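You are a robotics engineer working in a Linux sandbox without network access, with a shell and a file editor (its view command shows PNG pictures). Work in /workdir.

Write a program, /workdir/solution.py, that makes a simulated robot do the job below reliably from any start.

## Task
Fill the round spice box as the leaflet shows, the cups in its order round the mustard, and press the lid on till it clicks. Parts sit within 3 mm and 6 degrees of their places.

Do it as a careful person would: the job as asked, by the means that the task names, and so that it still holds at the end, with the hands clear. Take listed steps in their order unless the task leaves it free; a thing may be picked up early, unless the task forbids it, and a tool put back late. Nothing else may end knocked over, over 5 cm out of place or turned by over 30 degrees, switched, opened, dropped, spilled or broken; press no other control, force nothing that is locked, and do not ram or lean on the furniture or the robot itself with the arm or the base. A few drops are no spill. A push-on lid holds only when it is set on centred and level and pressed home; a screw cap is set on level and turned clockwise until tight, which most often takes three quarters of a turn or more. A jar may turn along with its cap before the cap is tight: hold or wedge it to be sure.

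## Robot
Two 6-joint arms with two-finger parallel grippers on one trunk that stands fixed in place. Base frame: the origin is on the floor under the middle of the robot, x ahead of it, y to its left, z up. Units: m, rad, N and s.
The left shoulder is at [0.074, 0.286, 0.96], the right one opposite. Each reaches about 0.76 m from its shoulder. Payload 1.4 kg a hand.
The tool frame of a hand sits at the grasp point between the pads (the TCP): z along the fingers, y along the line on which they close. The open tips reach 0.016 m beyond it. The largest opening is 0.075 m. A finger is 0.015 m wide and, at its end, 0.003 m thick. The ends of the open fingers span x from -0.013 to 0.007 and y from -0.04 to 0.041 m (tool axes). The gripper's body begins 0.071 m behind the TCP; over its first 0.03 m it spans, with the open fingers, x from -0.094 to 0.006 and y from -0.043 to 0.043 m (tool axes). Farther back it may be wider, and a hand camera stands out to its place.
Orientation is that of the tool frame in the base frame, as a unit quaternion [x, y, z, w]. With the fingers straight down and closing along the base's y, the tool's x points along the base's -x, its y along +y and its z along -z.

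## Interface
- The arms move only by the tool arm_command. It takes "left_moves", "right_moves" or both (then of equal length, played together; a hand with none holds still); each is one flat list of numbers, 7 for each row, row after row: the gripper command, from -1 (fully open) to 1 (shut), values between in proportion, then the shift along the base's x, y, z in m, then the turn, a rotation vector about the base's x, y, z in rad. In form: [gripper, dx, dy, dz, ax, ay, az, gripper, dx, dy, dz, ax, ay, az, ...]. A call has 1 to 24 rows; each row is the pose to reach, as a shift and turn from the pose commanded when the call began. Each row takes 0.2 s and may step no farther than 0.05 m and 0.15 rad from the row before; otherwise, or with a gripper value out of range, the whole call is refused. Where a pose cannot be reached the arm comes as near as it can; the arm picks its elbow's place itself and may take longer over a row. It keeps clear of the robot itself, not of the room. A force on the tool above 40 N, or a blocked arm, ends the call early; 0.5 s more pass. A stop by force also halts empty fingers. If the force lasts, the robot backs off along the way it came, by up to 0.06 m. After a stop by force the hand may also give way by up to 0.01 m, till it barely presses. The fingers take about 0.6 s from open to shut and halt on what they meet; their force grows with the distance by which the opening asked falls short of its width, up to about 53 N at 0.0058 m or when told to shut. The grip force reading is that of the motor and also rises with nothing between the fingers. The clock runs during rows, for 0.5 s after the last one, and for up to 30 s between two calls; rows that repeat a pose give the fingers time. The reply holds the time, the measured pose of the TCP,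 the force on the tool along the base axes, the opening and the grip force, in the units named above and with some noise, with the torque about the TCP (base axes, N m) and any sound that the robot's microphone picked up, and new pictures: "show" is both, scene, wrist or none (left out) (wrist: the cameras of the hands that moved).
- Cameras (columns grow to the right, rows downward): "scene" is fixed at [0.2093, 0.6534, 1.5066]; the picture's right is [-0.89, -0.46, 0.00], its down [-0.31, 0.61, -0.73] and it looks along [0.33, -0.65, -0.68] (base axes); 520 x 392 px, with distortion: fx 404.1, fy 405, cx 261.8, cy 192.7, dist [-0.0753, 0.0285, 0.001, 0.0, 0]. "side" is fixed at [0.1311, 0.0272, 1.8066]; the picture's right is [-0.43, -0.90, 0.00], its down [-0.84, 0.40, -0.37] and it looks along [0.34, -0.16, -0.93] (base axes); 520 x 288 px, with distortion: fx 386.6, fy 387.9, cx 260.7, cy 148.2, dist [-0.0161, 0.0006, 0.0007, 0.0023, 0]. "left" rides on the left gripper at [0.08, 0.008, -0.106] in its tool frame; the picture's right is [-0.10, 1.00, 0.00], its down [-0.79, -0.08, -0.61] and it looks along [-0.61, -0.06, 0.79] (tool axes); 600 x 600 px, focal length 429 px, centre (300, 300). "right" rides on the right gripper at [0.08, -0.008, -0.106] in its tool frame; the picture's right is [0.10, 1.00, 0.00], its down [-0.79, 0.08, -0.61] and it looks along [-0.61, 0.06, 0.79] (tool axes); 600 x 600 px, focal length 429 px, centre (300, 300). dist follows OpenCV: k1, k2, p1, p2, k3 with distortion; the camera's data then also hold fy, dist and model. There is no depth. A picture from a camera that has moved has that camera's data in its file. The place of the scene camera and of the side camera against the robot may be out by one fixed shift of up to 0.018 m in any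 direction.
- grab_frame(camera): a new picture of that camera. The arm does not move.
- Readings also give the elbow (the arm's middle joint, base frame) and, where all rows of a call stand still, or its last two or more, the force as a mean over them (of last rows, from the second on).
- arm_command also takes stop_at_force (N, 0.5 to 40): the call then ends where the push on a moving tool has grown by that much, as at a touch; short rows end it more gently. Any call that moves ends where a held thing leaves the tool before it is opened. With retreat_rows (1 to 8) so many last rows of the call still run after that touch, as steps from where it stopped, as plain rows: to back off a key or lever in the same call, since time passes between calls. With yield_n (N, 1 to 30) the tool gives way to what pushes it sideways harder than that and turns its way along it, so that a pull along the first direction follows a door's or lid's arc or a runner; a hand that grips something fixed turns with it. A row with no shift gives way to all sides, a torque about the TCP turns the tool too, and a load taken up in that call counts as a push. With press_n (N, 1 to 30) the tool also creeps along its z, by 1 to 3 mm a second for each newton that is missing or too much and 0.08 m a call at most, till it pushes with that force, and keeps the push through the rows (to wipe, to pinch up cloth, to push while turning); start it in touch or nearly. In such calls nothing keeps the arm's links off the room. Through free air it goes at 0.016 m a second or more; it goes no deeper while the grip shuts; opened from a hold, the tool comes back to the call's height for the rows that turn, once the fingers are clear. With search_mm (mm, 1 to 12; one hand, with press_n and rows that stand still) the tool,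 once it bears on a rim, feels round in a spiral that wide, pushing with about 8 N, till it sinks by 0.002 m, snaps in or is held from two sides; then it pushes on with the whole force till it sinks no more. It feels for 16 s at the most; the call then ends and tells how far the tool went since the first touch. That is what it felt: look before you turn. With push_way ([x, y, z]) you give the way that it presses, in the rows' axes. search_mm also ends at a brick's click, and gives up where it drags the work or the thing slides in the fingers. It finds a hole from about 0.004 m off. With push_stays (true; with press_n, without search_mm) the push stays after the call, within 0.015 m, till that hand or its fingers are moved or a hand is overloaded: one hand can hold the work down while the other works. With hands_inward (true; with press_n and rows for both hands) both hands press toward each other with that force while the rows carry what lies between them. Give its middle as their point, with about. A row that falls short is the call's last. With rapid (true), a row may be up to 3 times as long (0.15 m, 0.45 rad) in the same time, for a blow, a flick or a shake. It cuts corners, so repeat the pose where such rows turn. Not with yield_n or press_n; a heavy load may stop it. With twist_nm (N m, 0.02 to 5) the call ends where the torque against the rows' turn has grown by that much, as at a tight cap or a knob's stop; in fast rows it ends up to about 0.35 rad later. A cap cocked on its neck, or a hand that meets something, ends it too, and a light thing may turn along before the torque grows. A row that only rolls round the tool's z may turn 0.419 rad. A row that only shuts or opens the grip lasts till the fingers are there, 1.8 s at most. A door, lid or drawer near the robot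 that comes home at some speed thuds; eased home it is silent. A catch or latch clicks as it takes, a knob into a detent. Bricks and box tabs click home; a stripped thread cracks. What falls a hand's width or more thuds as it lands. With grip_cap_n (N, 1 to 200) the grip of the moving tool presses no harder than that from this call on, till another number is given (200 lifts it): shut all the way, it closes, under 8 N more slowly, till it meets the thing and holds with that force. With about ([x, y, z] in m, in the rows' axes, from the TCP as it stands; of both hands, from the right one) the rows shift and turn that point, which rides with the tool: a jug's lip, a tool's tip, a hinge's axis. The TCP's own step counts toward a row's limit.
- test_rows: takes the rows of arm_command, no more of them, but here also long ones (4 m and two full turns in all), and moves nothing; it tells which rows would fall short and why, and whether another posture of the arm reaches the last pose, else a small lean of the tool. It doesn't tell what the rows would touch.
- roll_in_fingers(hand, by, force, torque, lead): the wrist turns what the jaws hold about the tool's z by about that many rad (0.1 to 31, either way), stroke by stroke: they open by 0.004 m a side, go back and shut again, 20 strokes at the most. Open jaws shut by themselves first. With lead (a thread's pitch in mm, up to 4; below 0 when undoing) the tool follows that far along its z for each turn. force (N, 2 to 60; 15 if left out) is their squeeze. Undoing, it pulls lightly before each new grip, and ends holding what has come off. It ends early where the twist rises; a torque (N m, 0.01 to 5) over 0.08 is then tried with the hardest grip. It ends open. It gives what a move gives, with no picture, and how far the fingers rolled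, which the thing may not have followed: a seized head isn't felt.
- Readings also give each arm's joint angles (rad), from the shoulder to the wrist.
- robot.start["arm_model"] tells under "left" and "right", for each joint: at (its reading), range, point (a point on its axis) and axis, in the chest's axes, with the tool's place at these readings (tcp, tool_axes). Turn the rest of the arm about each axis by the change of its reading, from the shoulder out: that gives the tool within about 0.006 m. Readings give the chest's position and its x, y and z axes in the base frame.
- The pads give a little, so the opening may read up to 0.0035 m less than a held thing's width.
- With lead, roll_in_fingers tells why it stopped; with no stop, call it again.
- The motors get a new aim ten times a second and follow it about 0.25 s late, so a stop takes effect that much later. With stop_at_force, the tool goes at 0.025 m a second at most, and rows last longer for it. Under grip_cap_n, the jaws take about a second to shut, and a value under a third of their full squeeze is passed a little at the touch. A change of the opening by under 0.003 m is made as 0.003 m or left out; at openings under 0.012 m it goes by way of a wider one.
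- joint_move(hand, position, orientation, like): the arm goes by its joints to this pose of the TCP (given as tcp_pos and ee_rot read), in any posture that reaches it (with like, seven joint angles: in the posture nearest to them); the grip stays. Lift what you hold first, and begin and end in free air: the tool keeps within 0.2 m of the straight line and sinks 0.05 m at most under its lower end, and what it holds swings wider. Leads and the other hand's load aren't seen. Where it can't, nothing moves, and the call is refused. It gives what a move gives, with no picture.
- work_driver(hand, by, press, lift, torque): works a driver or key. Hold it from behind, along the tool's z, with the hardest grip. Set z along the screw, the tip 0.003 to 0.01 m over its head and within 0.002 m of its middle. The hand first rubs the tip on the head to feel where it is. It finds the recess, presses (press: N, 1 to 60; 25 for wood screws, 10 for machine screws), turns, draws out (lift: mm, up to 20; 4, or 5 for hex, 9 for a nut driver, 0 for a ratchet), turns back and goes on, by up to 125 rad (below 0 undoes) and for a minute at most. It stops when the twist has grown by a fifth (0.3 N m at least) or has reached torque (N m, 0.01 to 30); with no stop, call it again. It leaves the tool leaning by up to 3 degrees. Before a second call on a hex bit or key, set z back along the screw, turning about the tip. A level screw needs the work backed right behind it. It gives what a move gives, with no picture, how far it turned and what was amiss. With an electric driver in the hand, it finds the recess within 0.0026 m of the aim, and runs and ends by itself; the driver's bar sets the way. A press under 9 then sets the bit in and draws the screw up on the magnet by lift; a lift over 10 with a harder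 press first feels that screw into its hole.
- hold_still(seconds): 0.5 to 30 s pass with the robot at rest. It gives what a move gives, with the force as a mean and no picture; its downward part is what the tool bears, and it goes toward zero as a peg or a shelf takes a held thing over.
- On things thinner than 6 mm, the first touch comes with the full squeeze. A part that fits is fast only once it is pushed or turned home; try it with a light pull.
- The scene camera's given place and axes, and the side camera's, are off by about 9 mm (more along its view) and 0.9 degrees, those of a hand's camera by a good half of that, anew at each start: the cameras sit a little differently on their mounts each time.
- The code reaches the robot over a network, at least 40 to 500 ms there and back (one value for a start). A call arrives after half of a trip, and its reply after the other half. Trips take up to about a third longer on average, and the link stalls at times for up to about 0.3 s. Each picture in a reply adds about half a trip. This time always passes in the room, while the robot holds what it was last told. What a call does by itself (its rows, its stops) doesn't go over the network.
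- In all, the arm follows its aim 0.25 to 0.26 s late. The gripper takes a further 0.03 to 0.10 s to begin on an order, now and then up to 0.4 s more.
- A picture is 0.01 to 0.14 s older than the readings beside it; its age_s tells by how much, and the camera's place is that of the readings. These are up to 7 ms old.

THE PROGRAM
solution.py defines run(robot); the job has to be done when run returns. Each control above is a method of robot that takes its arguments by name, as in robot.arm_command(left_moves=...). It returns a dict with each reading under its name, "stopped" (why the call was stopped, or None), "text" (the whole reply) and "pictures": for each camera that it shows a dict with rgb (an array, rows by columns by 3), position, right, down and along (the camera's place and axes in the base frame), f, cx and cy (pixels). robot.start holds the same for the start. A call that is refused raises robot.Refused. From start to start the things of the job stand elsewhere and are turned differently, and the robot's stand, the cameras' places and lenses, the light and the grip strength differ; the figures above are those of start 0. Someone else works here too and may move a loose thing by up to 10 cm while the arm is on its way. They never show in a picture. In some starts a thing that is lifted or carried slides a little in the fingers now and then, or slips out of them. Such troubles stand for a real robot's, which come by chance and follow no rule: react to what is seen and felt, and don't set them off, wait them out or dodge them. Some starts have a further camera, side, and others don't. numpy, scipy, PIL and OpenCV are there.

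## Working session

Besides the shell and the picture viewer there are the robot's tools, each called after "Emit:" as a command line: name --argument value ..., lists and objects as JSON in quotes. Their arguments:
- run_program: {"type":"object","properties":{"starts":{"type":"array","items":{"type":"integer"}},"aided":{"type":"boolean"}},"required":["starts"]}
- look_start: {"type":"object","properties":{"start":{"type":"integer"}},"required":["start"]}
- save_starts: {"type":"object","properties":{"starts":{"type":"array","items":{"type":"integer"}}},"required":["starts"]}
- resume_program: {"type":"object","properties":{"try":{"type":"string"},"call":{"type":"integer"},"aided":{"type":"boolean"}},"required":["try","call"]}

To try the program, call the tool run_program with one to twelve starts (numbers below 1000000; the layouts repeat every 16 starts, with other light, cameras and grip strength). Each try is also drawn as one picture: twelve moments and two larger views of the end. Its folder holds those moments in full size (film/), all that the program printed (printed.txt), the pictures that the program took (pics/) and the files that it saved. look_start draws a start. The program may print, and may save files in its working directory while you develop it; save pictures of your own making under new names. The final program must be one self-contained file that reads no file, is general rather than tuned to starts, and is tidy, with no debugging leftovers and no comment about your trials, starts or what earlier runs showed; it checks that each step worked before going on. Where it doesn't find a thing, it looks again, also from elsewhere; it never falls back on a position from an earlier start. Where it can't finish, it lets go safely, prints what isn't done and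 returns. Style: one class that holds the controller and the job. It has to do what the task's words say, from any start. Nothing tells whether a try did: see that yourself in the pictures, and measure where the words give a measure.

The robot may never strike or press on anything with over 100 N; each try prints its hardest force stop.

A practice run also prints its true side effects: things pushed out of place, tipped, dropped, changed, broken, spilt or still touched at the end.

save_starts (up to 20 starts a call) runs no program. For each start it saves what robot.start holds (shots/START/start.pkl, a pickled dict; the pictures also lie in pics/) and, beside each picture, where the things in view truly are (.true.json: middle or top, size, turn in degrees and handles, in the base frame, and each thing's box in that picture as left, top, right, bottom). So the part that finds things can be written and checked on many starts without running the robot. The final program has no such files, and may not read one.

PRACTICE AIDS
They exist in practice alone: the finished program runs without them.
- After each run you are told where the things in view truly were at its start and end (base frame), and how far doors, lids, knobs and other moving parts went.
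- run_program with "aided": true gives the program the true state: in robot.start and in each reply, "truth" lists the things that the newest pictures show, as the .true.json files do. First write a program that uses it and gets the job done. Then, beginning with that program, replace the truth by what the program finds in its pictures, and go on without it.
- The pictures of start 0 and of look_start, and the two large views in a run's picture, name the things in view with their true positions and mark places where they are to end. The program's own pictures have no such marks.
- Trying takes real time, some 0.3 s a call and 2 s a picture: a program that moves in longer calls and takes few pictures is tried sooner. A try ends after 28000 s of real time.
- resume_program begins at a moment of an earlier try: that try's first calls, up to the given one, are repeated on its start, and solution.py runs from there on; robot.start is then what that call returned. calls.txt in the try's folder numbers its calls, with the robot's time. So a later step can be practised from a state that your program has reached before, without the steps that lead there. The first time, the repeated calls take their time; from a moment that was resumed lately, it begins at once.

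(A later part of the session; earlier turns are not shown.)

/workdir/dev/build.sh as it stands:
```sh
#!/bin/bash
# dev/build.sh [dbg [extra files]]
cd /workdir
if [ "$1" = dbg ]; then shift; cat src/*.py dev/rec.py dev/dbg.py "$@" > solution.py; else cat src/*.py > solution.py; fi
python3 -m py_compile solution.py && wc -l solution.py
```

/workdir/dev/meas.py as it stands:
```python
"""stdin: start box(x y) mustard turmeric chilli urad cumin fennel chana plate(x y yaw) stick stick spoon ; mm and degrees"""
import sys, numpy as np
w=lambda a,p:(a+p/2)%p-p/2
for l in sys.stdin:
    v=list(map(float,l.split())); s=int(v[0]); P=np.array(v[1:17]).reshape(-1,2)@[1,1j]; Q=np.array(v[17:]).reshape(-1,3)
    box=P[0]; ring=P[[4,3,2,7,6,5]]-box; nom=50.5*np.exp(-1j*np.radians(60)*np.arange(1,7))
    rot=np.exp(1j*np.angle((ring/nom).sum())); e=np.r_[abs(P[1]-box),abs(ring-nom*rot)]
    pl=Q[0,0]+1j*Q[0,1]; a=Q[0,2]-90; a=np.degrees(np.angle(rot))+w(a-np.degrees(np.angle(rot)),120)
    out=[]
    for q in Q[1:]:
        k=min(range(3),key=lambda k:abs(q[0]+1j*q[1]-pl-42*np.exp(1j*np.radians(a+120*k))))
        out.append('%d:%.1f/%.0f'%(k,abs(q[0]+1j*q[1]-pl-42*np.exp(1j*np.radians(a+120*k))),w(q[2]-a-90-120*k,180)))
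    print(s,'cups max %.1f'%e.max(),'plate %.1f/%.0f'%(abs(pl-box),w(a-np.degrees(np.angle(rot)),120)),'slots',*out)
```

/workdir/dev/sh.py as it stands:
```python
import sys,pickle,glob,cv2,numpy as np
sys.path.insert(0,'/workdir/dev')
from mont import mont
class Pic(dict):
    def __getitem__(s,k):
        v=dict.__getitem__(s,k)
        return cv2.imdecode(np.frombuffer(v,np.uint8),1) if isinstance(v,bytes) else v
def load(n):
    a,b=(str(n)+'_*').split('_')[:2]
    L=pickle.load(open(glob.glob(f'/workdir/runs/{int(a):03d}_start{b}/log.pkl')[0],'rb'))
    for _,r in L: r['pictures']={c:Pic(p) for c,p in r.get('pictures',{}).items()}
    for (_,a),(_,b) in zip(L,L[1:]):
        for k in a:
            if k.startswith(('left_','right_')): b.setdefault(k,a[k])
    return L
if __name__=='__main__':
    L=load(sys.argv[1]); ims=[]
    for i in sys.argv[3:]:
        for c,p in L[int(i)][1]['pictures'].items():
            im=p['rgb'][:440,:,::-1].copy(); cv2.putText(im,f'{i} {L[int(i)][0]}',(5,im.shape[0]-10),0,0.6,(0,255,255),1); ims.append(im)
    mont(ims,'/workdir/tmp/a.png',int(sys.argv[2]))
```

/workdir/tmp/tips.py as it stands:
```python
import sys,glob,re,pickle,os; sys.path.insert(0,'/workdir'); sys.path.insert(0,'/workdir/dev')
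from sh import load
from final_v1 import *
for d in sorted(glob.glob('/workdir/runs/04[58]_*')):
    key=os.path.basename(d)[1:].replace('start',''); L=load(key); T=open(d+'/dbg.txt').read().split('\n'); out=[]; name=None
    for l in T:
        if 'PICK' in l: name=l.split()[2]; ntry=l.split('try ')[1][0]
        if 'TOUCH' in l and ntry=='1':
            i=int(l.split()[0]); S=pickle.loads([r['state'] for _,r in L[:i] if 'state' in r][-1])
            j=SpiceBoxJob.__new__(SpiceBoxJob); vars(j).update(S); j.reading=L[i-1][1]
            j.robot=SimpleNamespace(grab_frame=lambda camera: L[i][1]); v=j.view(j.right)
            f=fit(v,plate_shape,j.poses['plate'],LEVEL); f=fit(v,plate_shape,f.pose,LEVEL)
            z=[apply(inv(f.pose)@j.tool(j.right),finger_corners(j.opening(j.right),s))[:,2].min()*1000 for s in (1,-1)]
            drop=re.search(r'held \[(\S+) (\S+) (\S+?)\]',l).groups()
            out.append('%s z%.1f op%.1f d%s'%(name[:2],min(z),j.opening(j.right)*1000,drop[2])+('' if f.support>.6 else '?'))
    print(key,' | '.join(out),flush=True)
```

```bash
cd /workdir; dev/build.sh; cp solution.py final_v2.py
python3 dev/meas.py <<'E'
552 388 -97 387 -97 429 -65 381 -46 341 -78 348 -128 395 -147 435 -116 389 -96 -53 383 -55 7 429 -112 -113 357 -121 -53
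553 414 -37 414 -37 449 -2 400 12 365 -24 378 -73 428 -85 463 -50 414 -37 -46 403 5 15 455 -48 74 384 -67 -46
554 421 -2 421 -2 455 35 407 46 371 10 386 -39 436 -49 470 -13 421 -2 -44 409 39 -164 461 -12 76 392 -34 -44
555 397 51 396 52 426 92 377 99 348 57 366 11 418 6 446 45 398 52 -37 381 91 -156 440 48 -97 373 19 -38
556 424 14 425 14 458 51 409 61 375 24 391 -24 439 -34 474 3 425 14 -43 414 54 -163 465 6 78 397 -17 -45
557 426 56 426 57 459 96 408 103 376 63 394 18 444 9 476 48 427 56 -39 413 94 -160 468 50 81 401 24 -40
558 435 89 435 90 461 132 409 134 384 91 408 46 459 44 485 88 435 90 -32 416 128 -152 477 91 -92 412 55 -33
559 417 12 417 12 451 49 401 61 367 22 384 -25 432 -35 467 2 418 12 -43 405 53 -163 458 4 76 388 -19 -45
560 435 -41 436 -42 469 -4 419 8 385 -31 402 -79 451 -89 484 -51 435 -42 -43 422 -1 -163 474 -51 77 407 -71 -45
561 444 36 445 36 475 75 426 83 395 43 413 -4 463 -10 494 30 445 36 -41 432 76 -161 486 30 79 419 5 -40
E
sed -i 's/04\[58\]_/052_/' tmp/tips.py; python3 tmp/tips.py 2>&1 | cut -c1-200
for d in runs/052_*; do echo "== $d $(tail -1 $d/dbg.txt | cut -d' ' -f9- | cut -c1-150)"; grep -E 'FAILED|!!|ASIDE' $d/dbg.txt | grep -v -E 'snap' | cut -c1-90 | head -4; done
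```

```text
1329 solution.py
552 cups max 1.5 plate 1.4/-1 slots 2:1.1/0 1:1.4/0 0:1.6/0
553 cups max 1.1 plate 0.0/-1 slots 2:1.5/1 1:0.9/0 0:0.9/0
554 cups max 1.3 plate 0.0/-1 slots 2:0.8/0 1:0.8/0 0:1.8/0
555 cups max 1.7 plate 1.4/-0 slots 2:0.7/1 1:1.2/0 0:0.6/-1
556 cups max 1.2 plate 1.0/-1 slots 2:1.3/0 1:1.7/1 0:0.7/-2
557 cups max 1.4 plate 1.0/0 slots 2:1.6/-1 1:0.7/0 0:0.8/-1
558 cups max 2.0 plate 1.0/-1 slots 2:1.2/0 1:2.5/0 0:1.0/-1
559 cups max 1.2 plate 1.0/-1 slots 2:1.1/0 1:1.7/-1 0:1.4/-2
560 cups max 1.4 plate 1.0/-1 slots 2:1.1/0 1:2.0/0 0:1.8/-2
561 cups max 1.0 plate 1.0/-3 slots 2:0.7/0 1:2.0/0 0:1.7/1
52_552 sp z1.4 op15.8 d-6.6 | fi z2.0 op17.2 d-1.1 | fi z2.7 op17.2 d-0.7 | se z1.1 op17.4 d-0.7
52_553 sp z0.1 op15.7 d-3.4 | fi z1.0 op16.9 d-1.0 | se z0.4 op17.5 d-2.3
52_554 sp z1.1 op15.1 d-5.6 | sp z1.5 op15.9 d-0.4 | sp z-0.1 op15.1 d1.5 | fi z-0.6 op17.3 d-2.0 | se z-0.5 op17.3 d-0.7
52_555 sp z2.2 op15.1 d-6.7 | fi z0.8 op17.3 d-1.5 | fi z0.5 op18.0 d0.3 | fi z-1.3 op17.3 d1.9 | se z1.9 op17.0 d-3.9
52_556 sp z0.4 op15.2 d-6.1 | sp z0.5 op16.0 d-0.1 | sp z1.5 op15.2 d-0.9 | sp z2.2 op15.2 d-0.8 | fi z3.6 op17.2 d-3.8 | se z2.7 op17.2 d-2.7
52_557 sp z0.4 op15.1 d-8.2 | sp z0.4 op16.1 d-0.0 | fi z0.2 op16.8 d-1.8 | se z1.3 op17.3 d-1.9 | se z2.9 op17.0 d-1.6
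52_558 sp z1.3 op15.1 d-8.8 | fi z-0.7 op17.3 d-1.1 | fi z-1.5 op17.0 d0.8 | fi z-0.9 op17.0 d-0.6 | se z1.3 op17.8 d-2.9 | se z2.5 op17.8 d-1.3
52_559 sp z0.2 op15.9 d-0.7 | fi z2.9 op17.0 d-2.8 | se z-0.7 op17.0 d-1.4
52_560 sp z1.7 op15.2 d-7.2 | fi z0.5 op17.2 d-0.9 | se z1.0 op17.6 d-3.6
52_561 sp z0.5 op15.0 d-4.5 | fi z2.0 op17.5 d-3.8 | se z-0.6 op17.0 d0.4 | se z-1.8 op17.3 d1.3
== runs/052_start552 {'fennel': 2, 'lid': 2}
533 !! stopped in row 5 (left hand): the held thing left the tool; the commanded pose is n
536 ASIDE lid
== runs/052_start553 {}
== runs/052_start554 {'chilli': 2}
== runs/052_start555 {'urad dal': 2}
== runs/052_start556 {'urad dal': 2}
== runs/052_start557 {'mustard': 2, 'urad dal': 2}
== runs/052_start558 {'turmeric': 2, 'fennel': 2}
== runs/052_start559 {'turmeric': 2}
== runs/052_start560 {'mustard': 2, 'cumin': 2}
== runs/052_start561 {'turmeric': 3, 'lid': 2}
556 !! stopped in row 3 (left hand): the held thing left the tool; the commanded pose is n
558 ASIDE lid
599 !! None [] F [0.2, -0.1, -1.5] op 0.04
```

```bash
cd /workdir; cmp solution.py final_v2.py && echo same; grep -cE 'pickle|truth|dbg|Dbg' solution.py; tail -4 solution.py
```

```text
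same
0


def run(robot):
    SpiceBoxJob(robot).run()
```

Emit:
run_program --starts '[562,563,564,565,566,567,568,571,573,574]'

```text
start 562: the program ran to its end; ended at 1182 s after 548 calls; force stops 0; side effects: none; picture: runs/053_start562/film.png
truly, at the start (base frame, m): round spice box middle [0.55, 0.004, 0.764], turned -74.0 degrees; mustard cup middle [0.495, -0.28, 0.762], turned -90.0 degrees; turmeric cup middle [0.41, -0.18, 0.762], turned -90.0 degrees; chilli powder cup middle [0.495, -0.18, 0.762], turned -90.0 degrees; urad dal cup middle [0.58, -0.18, 0.762], turned -90.0 degrees; cumin cup middle [0.41, -0.38, 0.762], turned -90.0 degrees; fennel cup middle [0.495, -0.38, 0.762], turned -90.0 degrees; chana dal cup middle [0.41, -0.28, 0.762], turned -90.0 degrees; inner plate middle [0.436, 0.258, 0.755], turned -93.0 degrees; cinnamon stick middle [0.565, -0.255, 0.751], turned -90.0 degrees; cinnamon stick middle [0.565, -0.345, 0.751], turned -90.0 degrees; little spice spoon middle [0.625, -0.355, 0.754], turned -90.0 degrees; spice box lid middle [0.595, 0.383, 0.773], turned -93.0 degrees; dishcloth middle [0.556, -0.597, 0.759], its own corners [[0.514, -0.574, 0.741], [0.511, -0.653, 0.747], [0.653, -0.644, 0.742], [0.7, -0.522, 0.741]], 27% lying open; blue tray middle [0.519, 0.322, 0.747], turned -93.0 degrees; navy tray middle [0.52, -0.28, 0.747], turned -90.0 degrees
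truly, at the end (base frame, m): round spice box middle [0.415, 0.007, 0.764], turned -77.0 degrees; mustard cup middle [0.415, 0.007, 0.762], turned -40.0 degrees; turmeric cup middle [0.449, 0.044, 0.762], turned -81.0 degrees; chilli powder cup middle [0.399, 0.056, 0.762], turned -12.0 degrees; urad dal cup middle [0.365, 0.018, 0.762], turned -109.0 degrees; cumin cup middle [0.381, -0.03, 0.762], turned -35.0 degrees; fennel cup middle [0.43, -0.039, 0.762], turned 15.0 degrees; chana dal cup middle [0.464, -0.002, 0.762], turned 47.0 degrees; inner plate middle [0.415, 0.007, 0.792], turned -43.0 degrees; cinnamon stick middle [0.402, 0.047, 0.792], turned -163.0 degrees; cinnamon stick middle [0.454, -0.003, 0.792], turned 76.0 degrees; little spice spoon middle [0.386, -0.023, 0.789], turned -42.0 degrees; spice box lid middle [0.415, 0.007, 0.803], turned -147.0 degrees; blue tray middle [0.519, 0.322, 0.747], turned -93.0 degrees; navy tray middle [0.52, -0.28, 0.747], turned -90.0 degrees; dishcloth middle [0.556, -0.597, 0.759], its own corners [[0.514, -0.574, 0.741], [0.511, -0.653, 0.747], [0.653, -0.644, 0.742], [0.7, -0.522, 0.741]], 27% lying open

start 563: the program ran to its end; ended at 1416 s after 701 calls; force stops 0; side effects: none; picture: runs/053_start563/film.png
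truly, at the start (base frame, m): round spice box middle [0.523, 0.056, 0.764], turned -91.0 degrees; mustard cup middle [0.495, -0.23, 0.762], turned -90.0 degrees; turmeric cup middle [0.41, -0.13, 0.762], turned -90.0 degrees; chilli powder cup middle [0.495, -0.13, 0.762], turned -90.0 degrees; urad dal cup middle [0.58, -0.13, 0.762], turned -90.0 degrees; cumin cup middle [0.41, -0.33, 0.762], turned -90.0 degrees; fennel cup middle [0.495, -0.33, 0.762], turned -90.0 degrees; chana dal cup middle [0.41, -0.23, 0.762], turned -90.0 degrees; inner plate middle [0.421, 0.287, 0.755], turned -92.0 degrees; cinnamon stick middle [0.565, -0.205, 0.751], turned -90.0 degrees; cinnamon stick middle [0.565, -0.295, 0.751], turned -90.0 degrees; little spice spoon middle [0.625, -0.305, 0.754], turned -90.0 degrees; spice box lid middle [0.579, 0.414, 0.773], turned -92.0 degrees; dishcloth middle [0.556, -0.546, 0.759], its own corners [[0.515, -0.524, 0.741], [0.511, -0.603, 0.747], [0.653, -0.594, 0.742], [0.7, -0.471, 0.741]], 27% lying open; blue tray middle [0.503, 0.352, 0.747], turned -92.0 degrees; navy tray middle [0.52, -0.23, 0.747], turned -90.0 degrees
truly, at the end (base frame, m): round spice box middle [0.44, 0.038, 0.764], turned -91.0 degrees; mustard cup middle [0.44, 0.039, 0.762], turned -52.0 degrees; turmeric cup middle [0.469, 0.081, 0.762], turned -75.0 degrees; chilli powder cup middle [0.418, 0.085, 0.762], turned -12.0 degrees; urad dal cup middle [0.391, 0.043, 0.762], turned -106.0 degrees; cumin cup middle [0.412, -0.003, 0.762], turned -28.0 degrees; fennel cup middle [0.463, -0.007, 0.762], turned 18.0 degrees; chana dal cup middle [0.49, 0.035, 0.762], turned -118.0 degrees; inner plate middle [0.44, 0.038, 0.792], turned -35.0 degrees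; cinnamon stick middle [0.423, 0.076, 0.792], turned -155.0 degrees; cinnamon stick middle [0.482, 0.034, 0.792], turned 84.0 degrees; little spice spoon middle [0.417, 0.005, 0.789], turned -33.0 degrees; spice box lid middle [0.44, 0.038, 0.803], turned -135.0 degrees; blue tray middle [0.503, 0.352, 0.747], turned -92.0 degrees; navy tray middle [0.52, -0.23, 0.747], turned -90.0 degrees; dishcloth middle [0.556, -0.546, 0.759], its own corners [[0.515, -0.524, 0.741], [0.511, -0.603, 0.747], [0.653, -0.594, 0.742], [0.7, -0.471, 0.741]], 27% lying open

start 564: the program ran to its end; ended at 1411 s after 630 calls; force stops 0; side effects: none; picture: runs/053_start564/film.png
truly, at the start (base frame, m): round spice box middle [0.537, -0.008, 0.764], turned -78.0 degrees; mustard cup middle [0.493, -0.29, 0.762], turned -88.0 degrees; turmeric cup middle [0.405, -0.193, 0.762], turned -88.0 degrees; chilli powder cup middle [0.489, -0.19, 0.762], turned -88.0 degrees; urad dal cup middle [0.574, -0.188, 0.762], turned -88.0 degrees; cumin cup middle [0.411, -0.393, 0.762], turned -88.0 degrees; fennel cup middle [0.496, -0.39, 0.762], turned -88.0 degrees; chana dal cup middle [0.408, -0.293, 0.762], turned -88.0 degrees; inner plate middle [0.431, 0.205, 0.755], turned -89.0 degrees; cinnamon stick middle [0.562, -0.263, 0.751], turned -88.0 degrees; cinnamon stick middle [0.565, -0.353, 0.751], turned -88.0 degrees; little spice spoon middle [0.625, -0.361, 0.754], turned -88.0 degrees; spice box lid middle [0.582, 0.34, 0.773], turned -89.0 degrees; blue tray middle [0.51, 0.275, 0.747], turned -89.0 degrees; dishcloth middle [0.556, -0.597, 0.759], its own corners [[0.514, -0.574, 0.741], [0.511, -0.653, 0.747], [0.653, -0.644, 0.742],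 [0.7, -0.522, 0.741]], 27% lying open; navy tray middle [0.518, -0.29, 0.747], turned -88.0 degrees
truly, at the end (base frame, m): round spice box middle [0.417, -0.002, 0.764], turned -79.0 degrees; mustard cup middle [0.416, -0.001, 0.762], turned -49.0 degrees; turmeric cup middle [0.45, 0.036, 0.762], turned -72.0 degrees; chilli powder cup middle [0.401, 0.047, 0.762], turned -12.0 degrees; urad dal cup middle [0.367, 0.009, 0.762], turned -103.0 degrees; cumin cup middle [0.382, -0.04, 0.762], turned -25.0 degrees; fennel cup middle [0.432, -0.049, 0.762], turned 20.0 degrees; chana dal cup middle [0.466, -0.012, 0.762], turned -115.0 degrees; inner plate middle [0.416, -0.002, 0.792], turned -45.0 degrees; cinnamon stick middle [0.405, 0.038, 0.792], turned -164.0 degrees; cinnamon stick middle [0.457, -0.013, 0.792], turned 75.0 degrees; little spice spoon middle [0.387, -0.031, 0.789], turned -44.0 degrees; spice box lid middle [0.417, -0.002, 0.803], turned -147.0 degrees; blue tray middle [0.51, 0.275, 0.747], turned -89.0 degrees; navy tray middle [0.518, -0.29, 0.747], turned -88.0 degrees; dishcloth middle [0.556, -0.597, 0.759], its own corners [[0.514, -0.574, 0.741], [0.511, -0.653, 0.747], [0.653, -0.644, 0.742], [0.7, -0.522, 0.741]], 27% lying open

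start 565: the program ran to its end; ended at 1329 s after 672 calls; force stops 0; side effects: none; picture: runs/053_start565/film.png
truly, at the start (base frame, m): round spice box middle [0.562, -0.017, 0.764], turned -90.0 degrees; mustard cup middle [0.495, -0.28, 0.762], turned -90.0 degrees; turmeric cup middle [0.41, -0.18, 0.762], turned -90.0 degrees; chilli powder cup middle [0.495, -0.18, 0.762], turned -90.0 degrees; urad dal cup middle [0.58, -0.18, 0.762], turned -90.0 degrees; cumin cup middle [0.41, -0.38, 0.762], turned -90.0 degrees; fennel cup middle [0.495, -0.38, 0.762], turned -90.0 degrees; chana dal cup middle [0.41, -0.28, 0.762], turned -90.0 degrees; inner plate middle [0.425, 0.275, 0.755], turned -95.0 degrees; cinnamon stick middle [0.565, -0.255, 0.751], turned -90.0 degrees; cinnamon stick middle [0.565, -0.345, 0.751], turned -90.0 degrees; little spice spoon middle [0.625, -0.355, 0.754], turned -90.0 degrees; spice box lid middle [0.59, 0.392, 0.773], turned -95.0 degrees; blue tray middle [0.511, 0.335, 0.747], turned -95.0 degrees; dishcloth middle [0.556, -0.597, 0.759], its own corners [[0.514, -0.574, 0.741], [0.511, -0.653, 0.747], [0.653, -0.644, 0.742], [0.7, -0.522, 0.741]], 27% lying open; navy tray middle [0.52, -0.28, 0.747], turned -90.0 degrees
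truly, at the end (base frame, m): round spice box middle [0.441, -0.024, 0.764], turned -92.0 degrees; mustard cup middle [0.441, -0.024, 0.762], turned -57.0 degrees; turmeric cup middle [0.476, 0.012, 0.762], turned -80.0 degrees; chilli powder cup middle [0.427, 0.026, 0.762], turned -25.0 degrees; urad dal cup middle [0.393, -0.011, 0.762], turned -115.0 degrees; cumin cup middle [0.405, -0.059, 0.762], turned -33.0 degrees; fennel cup middle [0.454, -0.071, 0.762], turned 9.0 degrees; chana dal cup middle [0.488, -0.037, 0.762], turned 38.0 degrees; inner plate middle [0.442, -0.024, 0.792], turned -46.0 degrees; cinnamon stick middle [0.431, 0.016, 0.792], turned -166.0 degrees; cinnamon stick middle [0.482, -0.034, 0.792], turned 73.0 degrees; little spice spoon middle [0.411, -0.054, 0.789], turned -46.0 degrees; spice box lid middle [0.441, -0.024, 0.803], turned -139.0 degrees; blue tray middle [0.511, 0.335, 0.747], turned -95.0 degrees; navy tray middle [0.52, -0.28, 0.747], turned -90.0 degrees; dishcloth middle [0.556, -0.597, 0.759], its own corners [[0.514, -0.574, 0.741], [0.511, -0.653, 0.747], [0.653, -0.644, 0.742], [0.7, -0.522, 0.741]], 27% lying open

start 566: the program ran to its end; ended at 1117 s after 558 calls; force stops 0; side effects: none; picture: runs/053_start566/film.png
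truly, at the start (base frame, m): round spice box middle [0.547, -0.012, 0.764], turned -77.0 degrees; mustard cup middle [0.495, -0.317, 0.762], turned -89.0 degrees; turmeric cup middle [0.408, -0.219, 0.762], turned -89.0 degrees; chilli powder cup middle [0.493, -0.217, 0.762], turned -89.0 degrees; urad dal cup middle [0.578, -0.216, 0.762], turned -89.0 degrees; cumin cup middle [0.412, -0.419, 0.762], turned -89.0 degrees; fennel cup middle [0.497, -0.417, 0.762], turned -89.0 degrees; chana dal cup middle [0.41, -0.319, 0.762], turned -89.0 degrees; inner plate middle [0.438, 0.225, 0.755], turned -87.0 degrees; cinnamon stick middle [0.564, -0.291, 0.751], turned -89.0 degrees; cinnamon stick middle [0.566, -0.381, 0.751], turned -89.0 degrees; little spice spoon middle [0.626, -0.39, 0.754], turned -89.0 degrees; spice box lid middle [0.584, 0.366, 0.773], turned -87.0 degrees; dishcloth middle [0.556, -0.597, 0.759], its own corners [[0.514, -0.574, 0.741], [0.511, -0.653, 0.747], [0.653, -0.644, 0.742], [0.7, -0.522, 0.741]], 27% lying open; navy tray middle [0.52, -0.317, 0.747], turned -89.0 degrees; blue tray middle [0.514, 0.297, 0.747], turned -87.0 degrees
truly, at the end (base frame, m): round spice box middle [0.444, -0.017, 0.764], turned -79.0 degrees; mustard cup middle [0.443, -0.017, 0.762], turned -51.0 degrees; turmeric cup middle [0.479, 0.018, 0.762], turned -67.0 degrees; chilli powder cup middle [0.431, 0.032, 0.762], turned -7.0 degrees; urad dal cup middle [0.396, -0.004, 0.762], turned -104.0 degrees; cumin cup middle [0.409, -0.052, 0.762], turned -21.0 degrees; fennel cup middle [0.458, -0.065, 0.762], turned 16.0 degrees; chana dal cup middle [0.493, -0.03, 0.762], turned -111.0 degrees; inner plate middle [0.443, -0.016, 0.792],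 turned -45.0 degrees; cinnamon stick middle [0.432, 0.024, 0.792], turned 15.0 degrees; cinnamon stick middle [0.483, -0.026, 0.792], turned 75.0 degrees; little spice spoon middle [0.414, -0.047, 0.789], turned -45.0 degrees; spice box lid middle [0.444, -0.017, 0.803], turned -134.0 degrees; blue tray middle [0.514, 0.297, 0.747], turned -87.0 degrees; navy tray middle [0.52, -0.317, 0.747], turned -89.0 degrees; dishcloth middle [0.556, -0.597, 0.759], its own corners [[0.514, -0.574, 0.741], [0.511, -0.653, 0.747], [0.653, -0.644, 0.742], [0.7, -0.522, 0.741]], 27% lying open

start 567: the program ran to its end; ended at 1124 s after 481 calls; force stops 0; side effects: none; picture: runs/053_start567/film.png
truly, at the start (base frame, m): round spice box middle [0.564, -0.049, 0.764], turned -68.0 degrees; mustard cup middle [0.491, -0.35, 0.762], turned -87.0 degrees; turmeric cup middle [0.401, -0.255, 0.762], turned -87.0 degrees; chilli powder cup middle [0.485, -0.25, 0.762], turned -87.0 degrees; urad dal cup middle [0.57, -0.246, 0.762], turned -87.0 degrees; cumin cup middle [0.412, -0.455, 0.762], turned -87.0 degrees; fennel cup middle [0.497, -0.45, 0.762], turned -87.0 degrees; chana dal cup middle [0.406, -0.355, 0.762], turned -87.0 degrees; inner plate middle [0.43, 0.204, 0.755], turned -92.0 degrees; cinnamon stick middle [0.56, -0.321, 0.751], turned -87.0 degrees; cinnamon stick middle [0.565, -0.411, 0.751], turned -87.0 degrees; little spice spoon middle [0.625, -0.418, 0.754], turned -87.0 degrees; spice box lid middle [0.587, 0.331, 0.773], turned -92.0 degrees; blue tray middle [0.512, 0.27, 0.747], turned -92.0 degrees; navy tray middle [0.516, -0.349, 0.747], turned -87.0 degrees; dishcloth middle [0.556, -0.647, 0.759], its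 own corners [[0.514, -0.624, 0.741], [0.511, -0.703, 0.747], [0.653, -0.694, 0.742], [0.7, -0.572, 0.741]], 27% lying open
truly, at the end (base frame, m): round spice box middle [0.42, -0.043, 0.764], turned -64.0 degrees; mustard cup middle [0.42, -0.043, 0.762], turned -43.0 degrees; turmeric cup middle [0.456, -0.008, 0.762], turned -66.0 degrees; chilli powder cup middle [0.407, 0.006, 0.762], turned -6.0 degrees; urad dal cup middle [0.371, -0.029, 0.762], turned -104.0 degrees; cumin cup middle [0.384, -0.078, 0.762], turned -21.0 degrees; fennel cup middle [0.433, -0.092, 0.762], turned 17.0 degrees; chana dal cup middle [0.468, -0.057, 0.762], turned -110.0 degrees; inner plate middle [0.421, -0.043, 0.792], turned -46.0 degrees; cinnamon stick middle [0.411, -0.002, 0.792], turned 12.0 degrees; cinnamon stick middle [0.462, -0.055, 0.792], turned -106.0 degrees; little spice spoon middle [0.391, -0.072, 0.789], turned -48.0 degrees; spice box lid middle [0.42, -0.043, 0.803], turned -139.0 degrees; blue tray middle [0.512, 0.27, 0.747], turned -92.0 degrees; navy tray middle [0.516, -0.349, 0.747], turned -87.0 degrees; dishcloth middle [0.556, -0.647, 0.759], its own corners [[0.514, -0.624, 0.741], [0.511, -0.703, 0.747], [0.653, -0.694, 0.742], [0.7, -0.572, 0.741]], 27% lying open

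start 568: the program ran to its end; ended at 1143 s after 529 calls; force stops 0; side effects: none; picture: runs/053_start568/film.png
truly, at the start (base frame, m): round spice box middle [0.548, -0.099, 0.764], turned -86.0 degrees; mustard cup middle [0.495, -0.366, 0.762], turned -90.0 degrees; turmeric cup middle [0.409, -0.267, 0.762], turned -90.0 degrees; chilli powder cup middle [0.494, -0.266, 0.762], turned -90.0 degrees; urad dal cup middle [0.579, -0.266, 0.762], turned -90.0 degrees; cumin cup middle [0.41, -0.467, 0.762], turned -90.0 degrees; fennel cup middle [0.495, -0.466, 0.762], turned -90.0 degrees; chana dal cup middle [0.41, -0.367, 0.762], turned -90.0 degrees; inner plate middle [0.441, 0.109, 0.755], turned -86.0 degrees; cinnamon stick middle [0.565, -0.341, 0.751], turned -90.0 degrees; cinnamon stick middle [0.565, -0.431, 0.751], turned -90.0 degrees; little spice spoon middle [0.625, -0.441, 0.754], turned -90.0 degrees; spice box lid middle [0.585, 0.252, 0.773], turned -86.0 degrees; blue tray middle [0.516, 0.183, 0.747], turned -86.0 degrees
truly, at the end (base frame, m): round spice box middle [0.405, -0.125, 0.764], turned -86.0 degrees; mustard cup middle [0.404, -0.126, 0.762], turned -50.0 degrees; turmeric cup middle [0.442, -0.093, 0.762], turned -73.0 degrees; chilli powder cup middle [0.395, -0.076, 0.762], turned -6.0 degrees; urad dal cup middle [0.357, -0.108, 0.762], turned -110.0 degrees; cumin cup middle [0.366, -0.158, 0.762], turned -27.0 degrees; fennel cup middle [0.414, -0.175, 0.762], turned 18.0 degrees; chana dal cup middle [0.452, -0.143, 0.762], turned -117.0 degrees; inner plate middle [0.406, -0.125, 0.792], turned -51.0 degrees; cinnamon stick middle [0.399, -0.084, 0.792], turned 10.0 degrees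; cinnamon stick middle [0.446, -0.14, 0.792], turned -111.0 degrees; little spice spoon middle [0.374, -0.151, 0.789], turned -52.0 degrees; spice box lid middle [0.405, -0.125, 0.803], turned -126.0 degrees; navy tray middle [0.52, -0.366, 0.747], turned -90.0 degrees; blue tray middle [0.516, 0.183, 0.747], turned -86.0 degrees

start 571: the program ran to its end; ended at 1135 s after 551 calls; force stops 0; side effects: none; picture: runs/053_start571/film.png
truly, at the start (base frame, m): round spice box middle [0.53, 0.049, 0.764], turned -77.0 degrees; mustard cup middle [0.495, -0.23, 0.762], turned -90.0 degrees; turmeric cup middle [0.41, -0.13, 0.762], turned -90.0 degrees; chilli powder cup middle [0.495, -0.13, 0.762], turned -90.0 degrees; urad dal cup middle [0.58, -0.13, 0.762], turned -90.0 degrees; cumin cup middle [0.41, -0.33, 0.762], turned -90.0 degrees; fennel cup middle [0.495, -0.33, 0.762], turned -90.0 degrees; chana dal cup middle [0.41, -0.23, 0.762], turned -90.0 degrees; inner plate middle [0.419, 0.278, 0.755], turned -91.0 degrees; cinnamon stick middle [0.565, -0.205, 0.751], turned -90.0 degrees; cinnamon stick middle [0.565, -0.295, 0.751], turned -90.0 degrees; little spice spoon middle [0.625, -0.305, 0.754], turned -90.0 degrees; spice box lid middle [0.575, 0.407, 0.773], turned -91.0 degrees; blue tray middle [0.5, 0.344, 0.747], turned -91.0 degrees; dishcloth middle [0.556, -0.547, 0.759], its own corners [[0.514, -0.524, 0.741], [0.511, -0.603, 0.747], [0.653, -0.594, 0.742], [0.7, -0.472, 0.741]], 27% lying open; navy tray middle [0.52, -0.23, 0.747], turned -90.0 degrees
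truly, at the end (base frame, m): round spice box middle [0.398, 0.053, 0.764], turned -77.0 degrees; mustard cup middle [0.398, 0.053, 0.762], turned -52.0 degrees; turmeric cup middle [0.427, 0.094, 0.762], turned -70.0 degrees; chilli powder cup middle [0.378, 0.099, 0.762], turned -14.0 degrees; urad dal cup middle [0.348, 0.058, 0.762], turned -113.0 degrees; cumin cup middle [0.368, 0.011, 0.762], turned -29.0 degrees; fennel cup middle [0.419, 0.007, 0.762], turned 16.0 degrees; chana dal cup middle [0.449, 0.047, 0.762], turned -118.0 degrees; inner plate middle [0.398, 0.053, 0.792], turned -38.0 degrees; cinnamon stick middle [0.44, 0.047, 0.792], turned -98.0 degrees; cinnamon stick middle [0.383, 0.092, 0.792], turned -158.0 degrees; little spice spoon middle [0.373, 0.02, 0.789], turned -39.0 degrees; spice box lid middle [0.398, 0.053, 0.803], turned -139.0 degrees; blue tray middle [0.5, 0.344, 0.747], turned -91.0 degrees; navy tray middle [0.52, -0.23, 0.747], turned -90.0 degrees; dishcloth middle [0.556, -0.547, 0.759], its own corners [[0.514, -0.524, 0.741], [0.511, -0.603, 0.747], [0.653, -0.594, 0.742], [0.7, -0.472, 0.741]], 27% lying open

start 573: the program ran to its end; ended at 1227 s after 607 calls; force stops 0; side effects: none; picture: runs/053_start573/film.png
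truly, at the start (base frame, m): round spice box middle [0.529, 0.054, 0.764], turned -72.0 degrees; mustard cup middle [0.494, -0.243, 0.762], turned -87.0 degrees; turmeric cup middle [0.405, -0.147, 0.762], turned -87.0 degrees; chilli powder cup middle [0.49, -0.143, 0.762], turned -87.0 degrees; urad dal cup middle [0.575, -0.14, 0.762], turned -87.0 degrees; cumin cup middle [0.414, -0.347, 0.762], turned -87.0 degrees; fennel cup middle [0.499, -0.343, 0.762], turned -87.0 degrees; chana dal cup middle [0.409, -0.247, 0.762], turned -87.0 degrees; inner plate middle [0.443, 0.289, 0.755], turned -89.0 degrees; cinnamon stick middle [0.563, -0.215, 0.751], turned -87.0 degrees; cinnamon stick middle [0.567, -0.305, 0.751], turned -87.0 degrees; little spice spoon middle [0.628, -0.312, 0.754], turned -87.0 degrees; spice box lid middle [0.594, 0.425, 0.773], turned -89.0 degrees; dishcloth middle [0.556, -0.547, 0.759], its own corners [[0.514, -0.524, 0.741], [0.511, -0.603, 0.747], [0.653, -0.594, 0.742], [0.7, -0.472, 0.741]], 27% lying open; blue tray middle [0.521, 0.359, 0.747], turned -89.0 degrees; navy tray middle [0.519, -0.242, 0.747], turned -87.0 degrees
truly, at the end (base frame, m): round spice box middle [0.428, 0.053, 0.764], turned -76.0 degrees; mustard cup middle [0.43, 0.052, 0.762], turned -48.0 degrees; turmeric cup middle [0.458, 0.093, 0.762], turned -86.0 degrees; chilli powder cup middle [0.408, 0.099, 0.762], turned -11.0 degrees; urad dal cup middle [0.379, 0.058, 0.762], turned -108.0 degrees; cumin cup middle [0.4, 0.012, 0.762], turned -25.0 degrees; fennel cup middle [0.449, 0.007, 0.762], turned 5.0 degrees; chana dal cup middle [0.479, 0.047, 0.762], turned -124.0 degrees; inner plate middle [0.429, 0.053, 0.792], turned -36.0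 degrees; cinnamon stick middle [0.411, 0.091, 0.792], turned -156.0 degrees; cinnamon stick middle [0.471, 0.05, 0.792], turned 84.0 degrees; little spice spoon middle [0.404, 0.019, 0.789], turned -35.0 degrees; spice box lid middle [0.428, 0.053, 0.803], turned -133.0 degrees; blue tray middle [0.521, 0.359, 0.747], turned -89.0 degrees; navy tray middle [0.519, -0.242, 0.747], turned -87.0 degrees; dishcloth middle [0.556, -0.547, 0.759], its own corners [[0.514, -0.524, 0.741], [0.511, -0.603, 0.747], [0.653, -0.594, 0.742], [0.7, -0.472, 0.741]], 27% lying open

start 574: the program ran to its end; ended at 1463 s after 722 calls; force stops 0; side effects: none; picture: runs/053_start574/film.png
truly, at the start (base frame, m): round spice box middle [0.522, 0.093, 0.764], turned -90.0 degrees; mustard cup middle [0.495, -0.18, 0.762], turned -90.0 degrees; turmeric cup middle [0.41, -0.08, 0.762], turned -90.0 degrees; chilli powder cup middle [0.495, -0.08, 0.762], turned -90.0 degrees; urad dal cup middle [0.58, -0.08, 0.762], turned -90.0 degrees; cumin cup middle [0.41, -0.28, 0.762], turned -90.0 degrees; fennel cup middle [0.495, -0.28, 0.762], turned -90.0 degrees; chana dal cup middle [0.41, -0.18, 0.762], turned -90.0 degrees; inner plate middle [0.422, 0.311, 0.755], turned -92.0 degrees; cinnamon stick middle [0.565, -0.155, 0.751], turned -90.0 degrees; cinnamon stick middle [0.565, -0.245, 0.751], turned -90.0 degrees; little spice spoon middle [0.625, -0.255, 0.754], turned -90.0 degrees; spice box lid middle [0.581, 0.437, 0.773], turned -92.0 degrees; blue tray middle [0.505, 0.376, 0.747], turned -92.0 degrees; dishcloth middle [0.556, -0.496, 0.759], its own corners [[0.515, -0.474, 0.741], [0.511, -0.553, 0.747], [0.653, -0.544, 0.742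], [0.7, -0.421, 0.741]], 27% lying open
truly, at the end (base frame, m): round spice box middle [0.447, 0.079, 0.764], turned -92.0 degrees; mustard cup middle [0.446, 0.08, 0.762], turned -56.0 degrees; turmeric cup middle [0.474, 0.122, 0.762], turned -82.0 degrees; chilli powder cup middle [0.423, 0.123, 0.762], turned -15.0 degrees; urad dal cup middle [0.396, 0.081, 0.762], turned -108.0 degrees; cumin cup middle [0.422, 0.036, 0.762], turned -39.0 degrees; fennel cup middle [0.472, 0.036, 0.762], turned 12.0 degrees; chana dal cup middle [0.497, 0.078, 0.762], turned -120.0 degrees; inner plate middle [0.447, 0.078, 0.792], turned -32.0 degrees; cinnamon stick middle [0.428, 0.115, 0.792], turned -153.0 degrees; cinnamon stick middle [0.488, 0.076, 0.792], turned -92.0 degrees; little spice spoon middle [0.423, 0.042, 0.789], turned -36.0 degrees; spice box lid middle [0.447, 0.079, 0.803], turned -141.0 degrees; blue tray middle [0.505, 0.376, 0.747], turned -92.0 degrees; navy tray middle [0.52, -0.18, 0.747], turned -90.0 degrees; dishcloth middle [0.556, -0.496, 0.759], its own corners [[0.515, -0.474, 0.741], [0.511, -0.553, 0.747], [0.653, -0.544, 0.742], [0.7, -0.421, 0.741]], 27% lying open
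```

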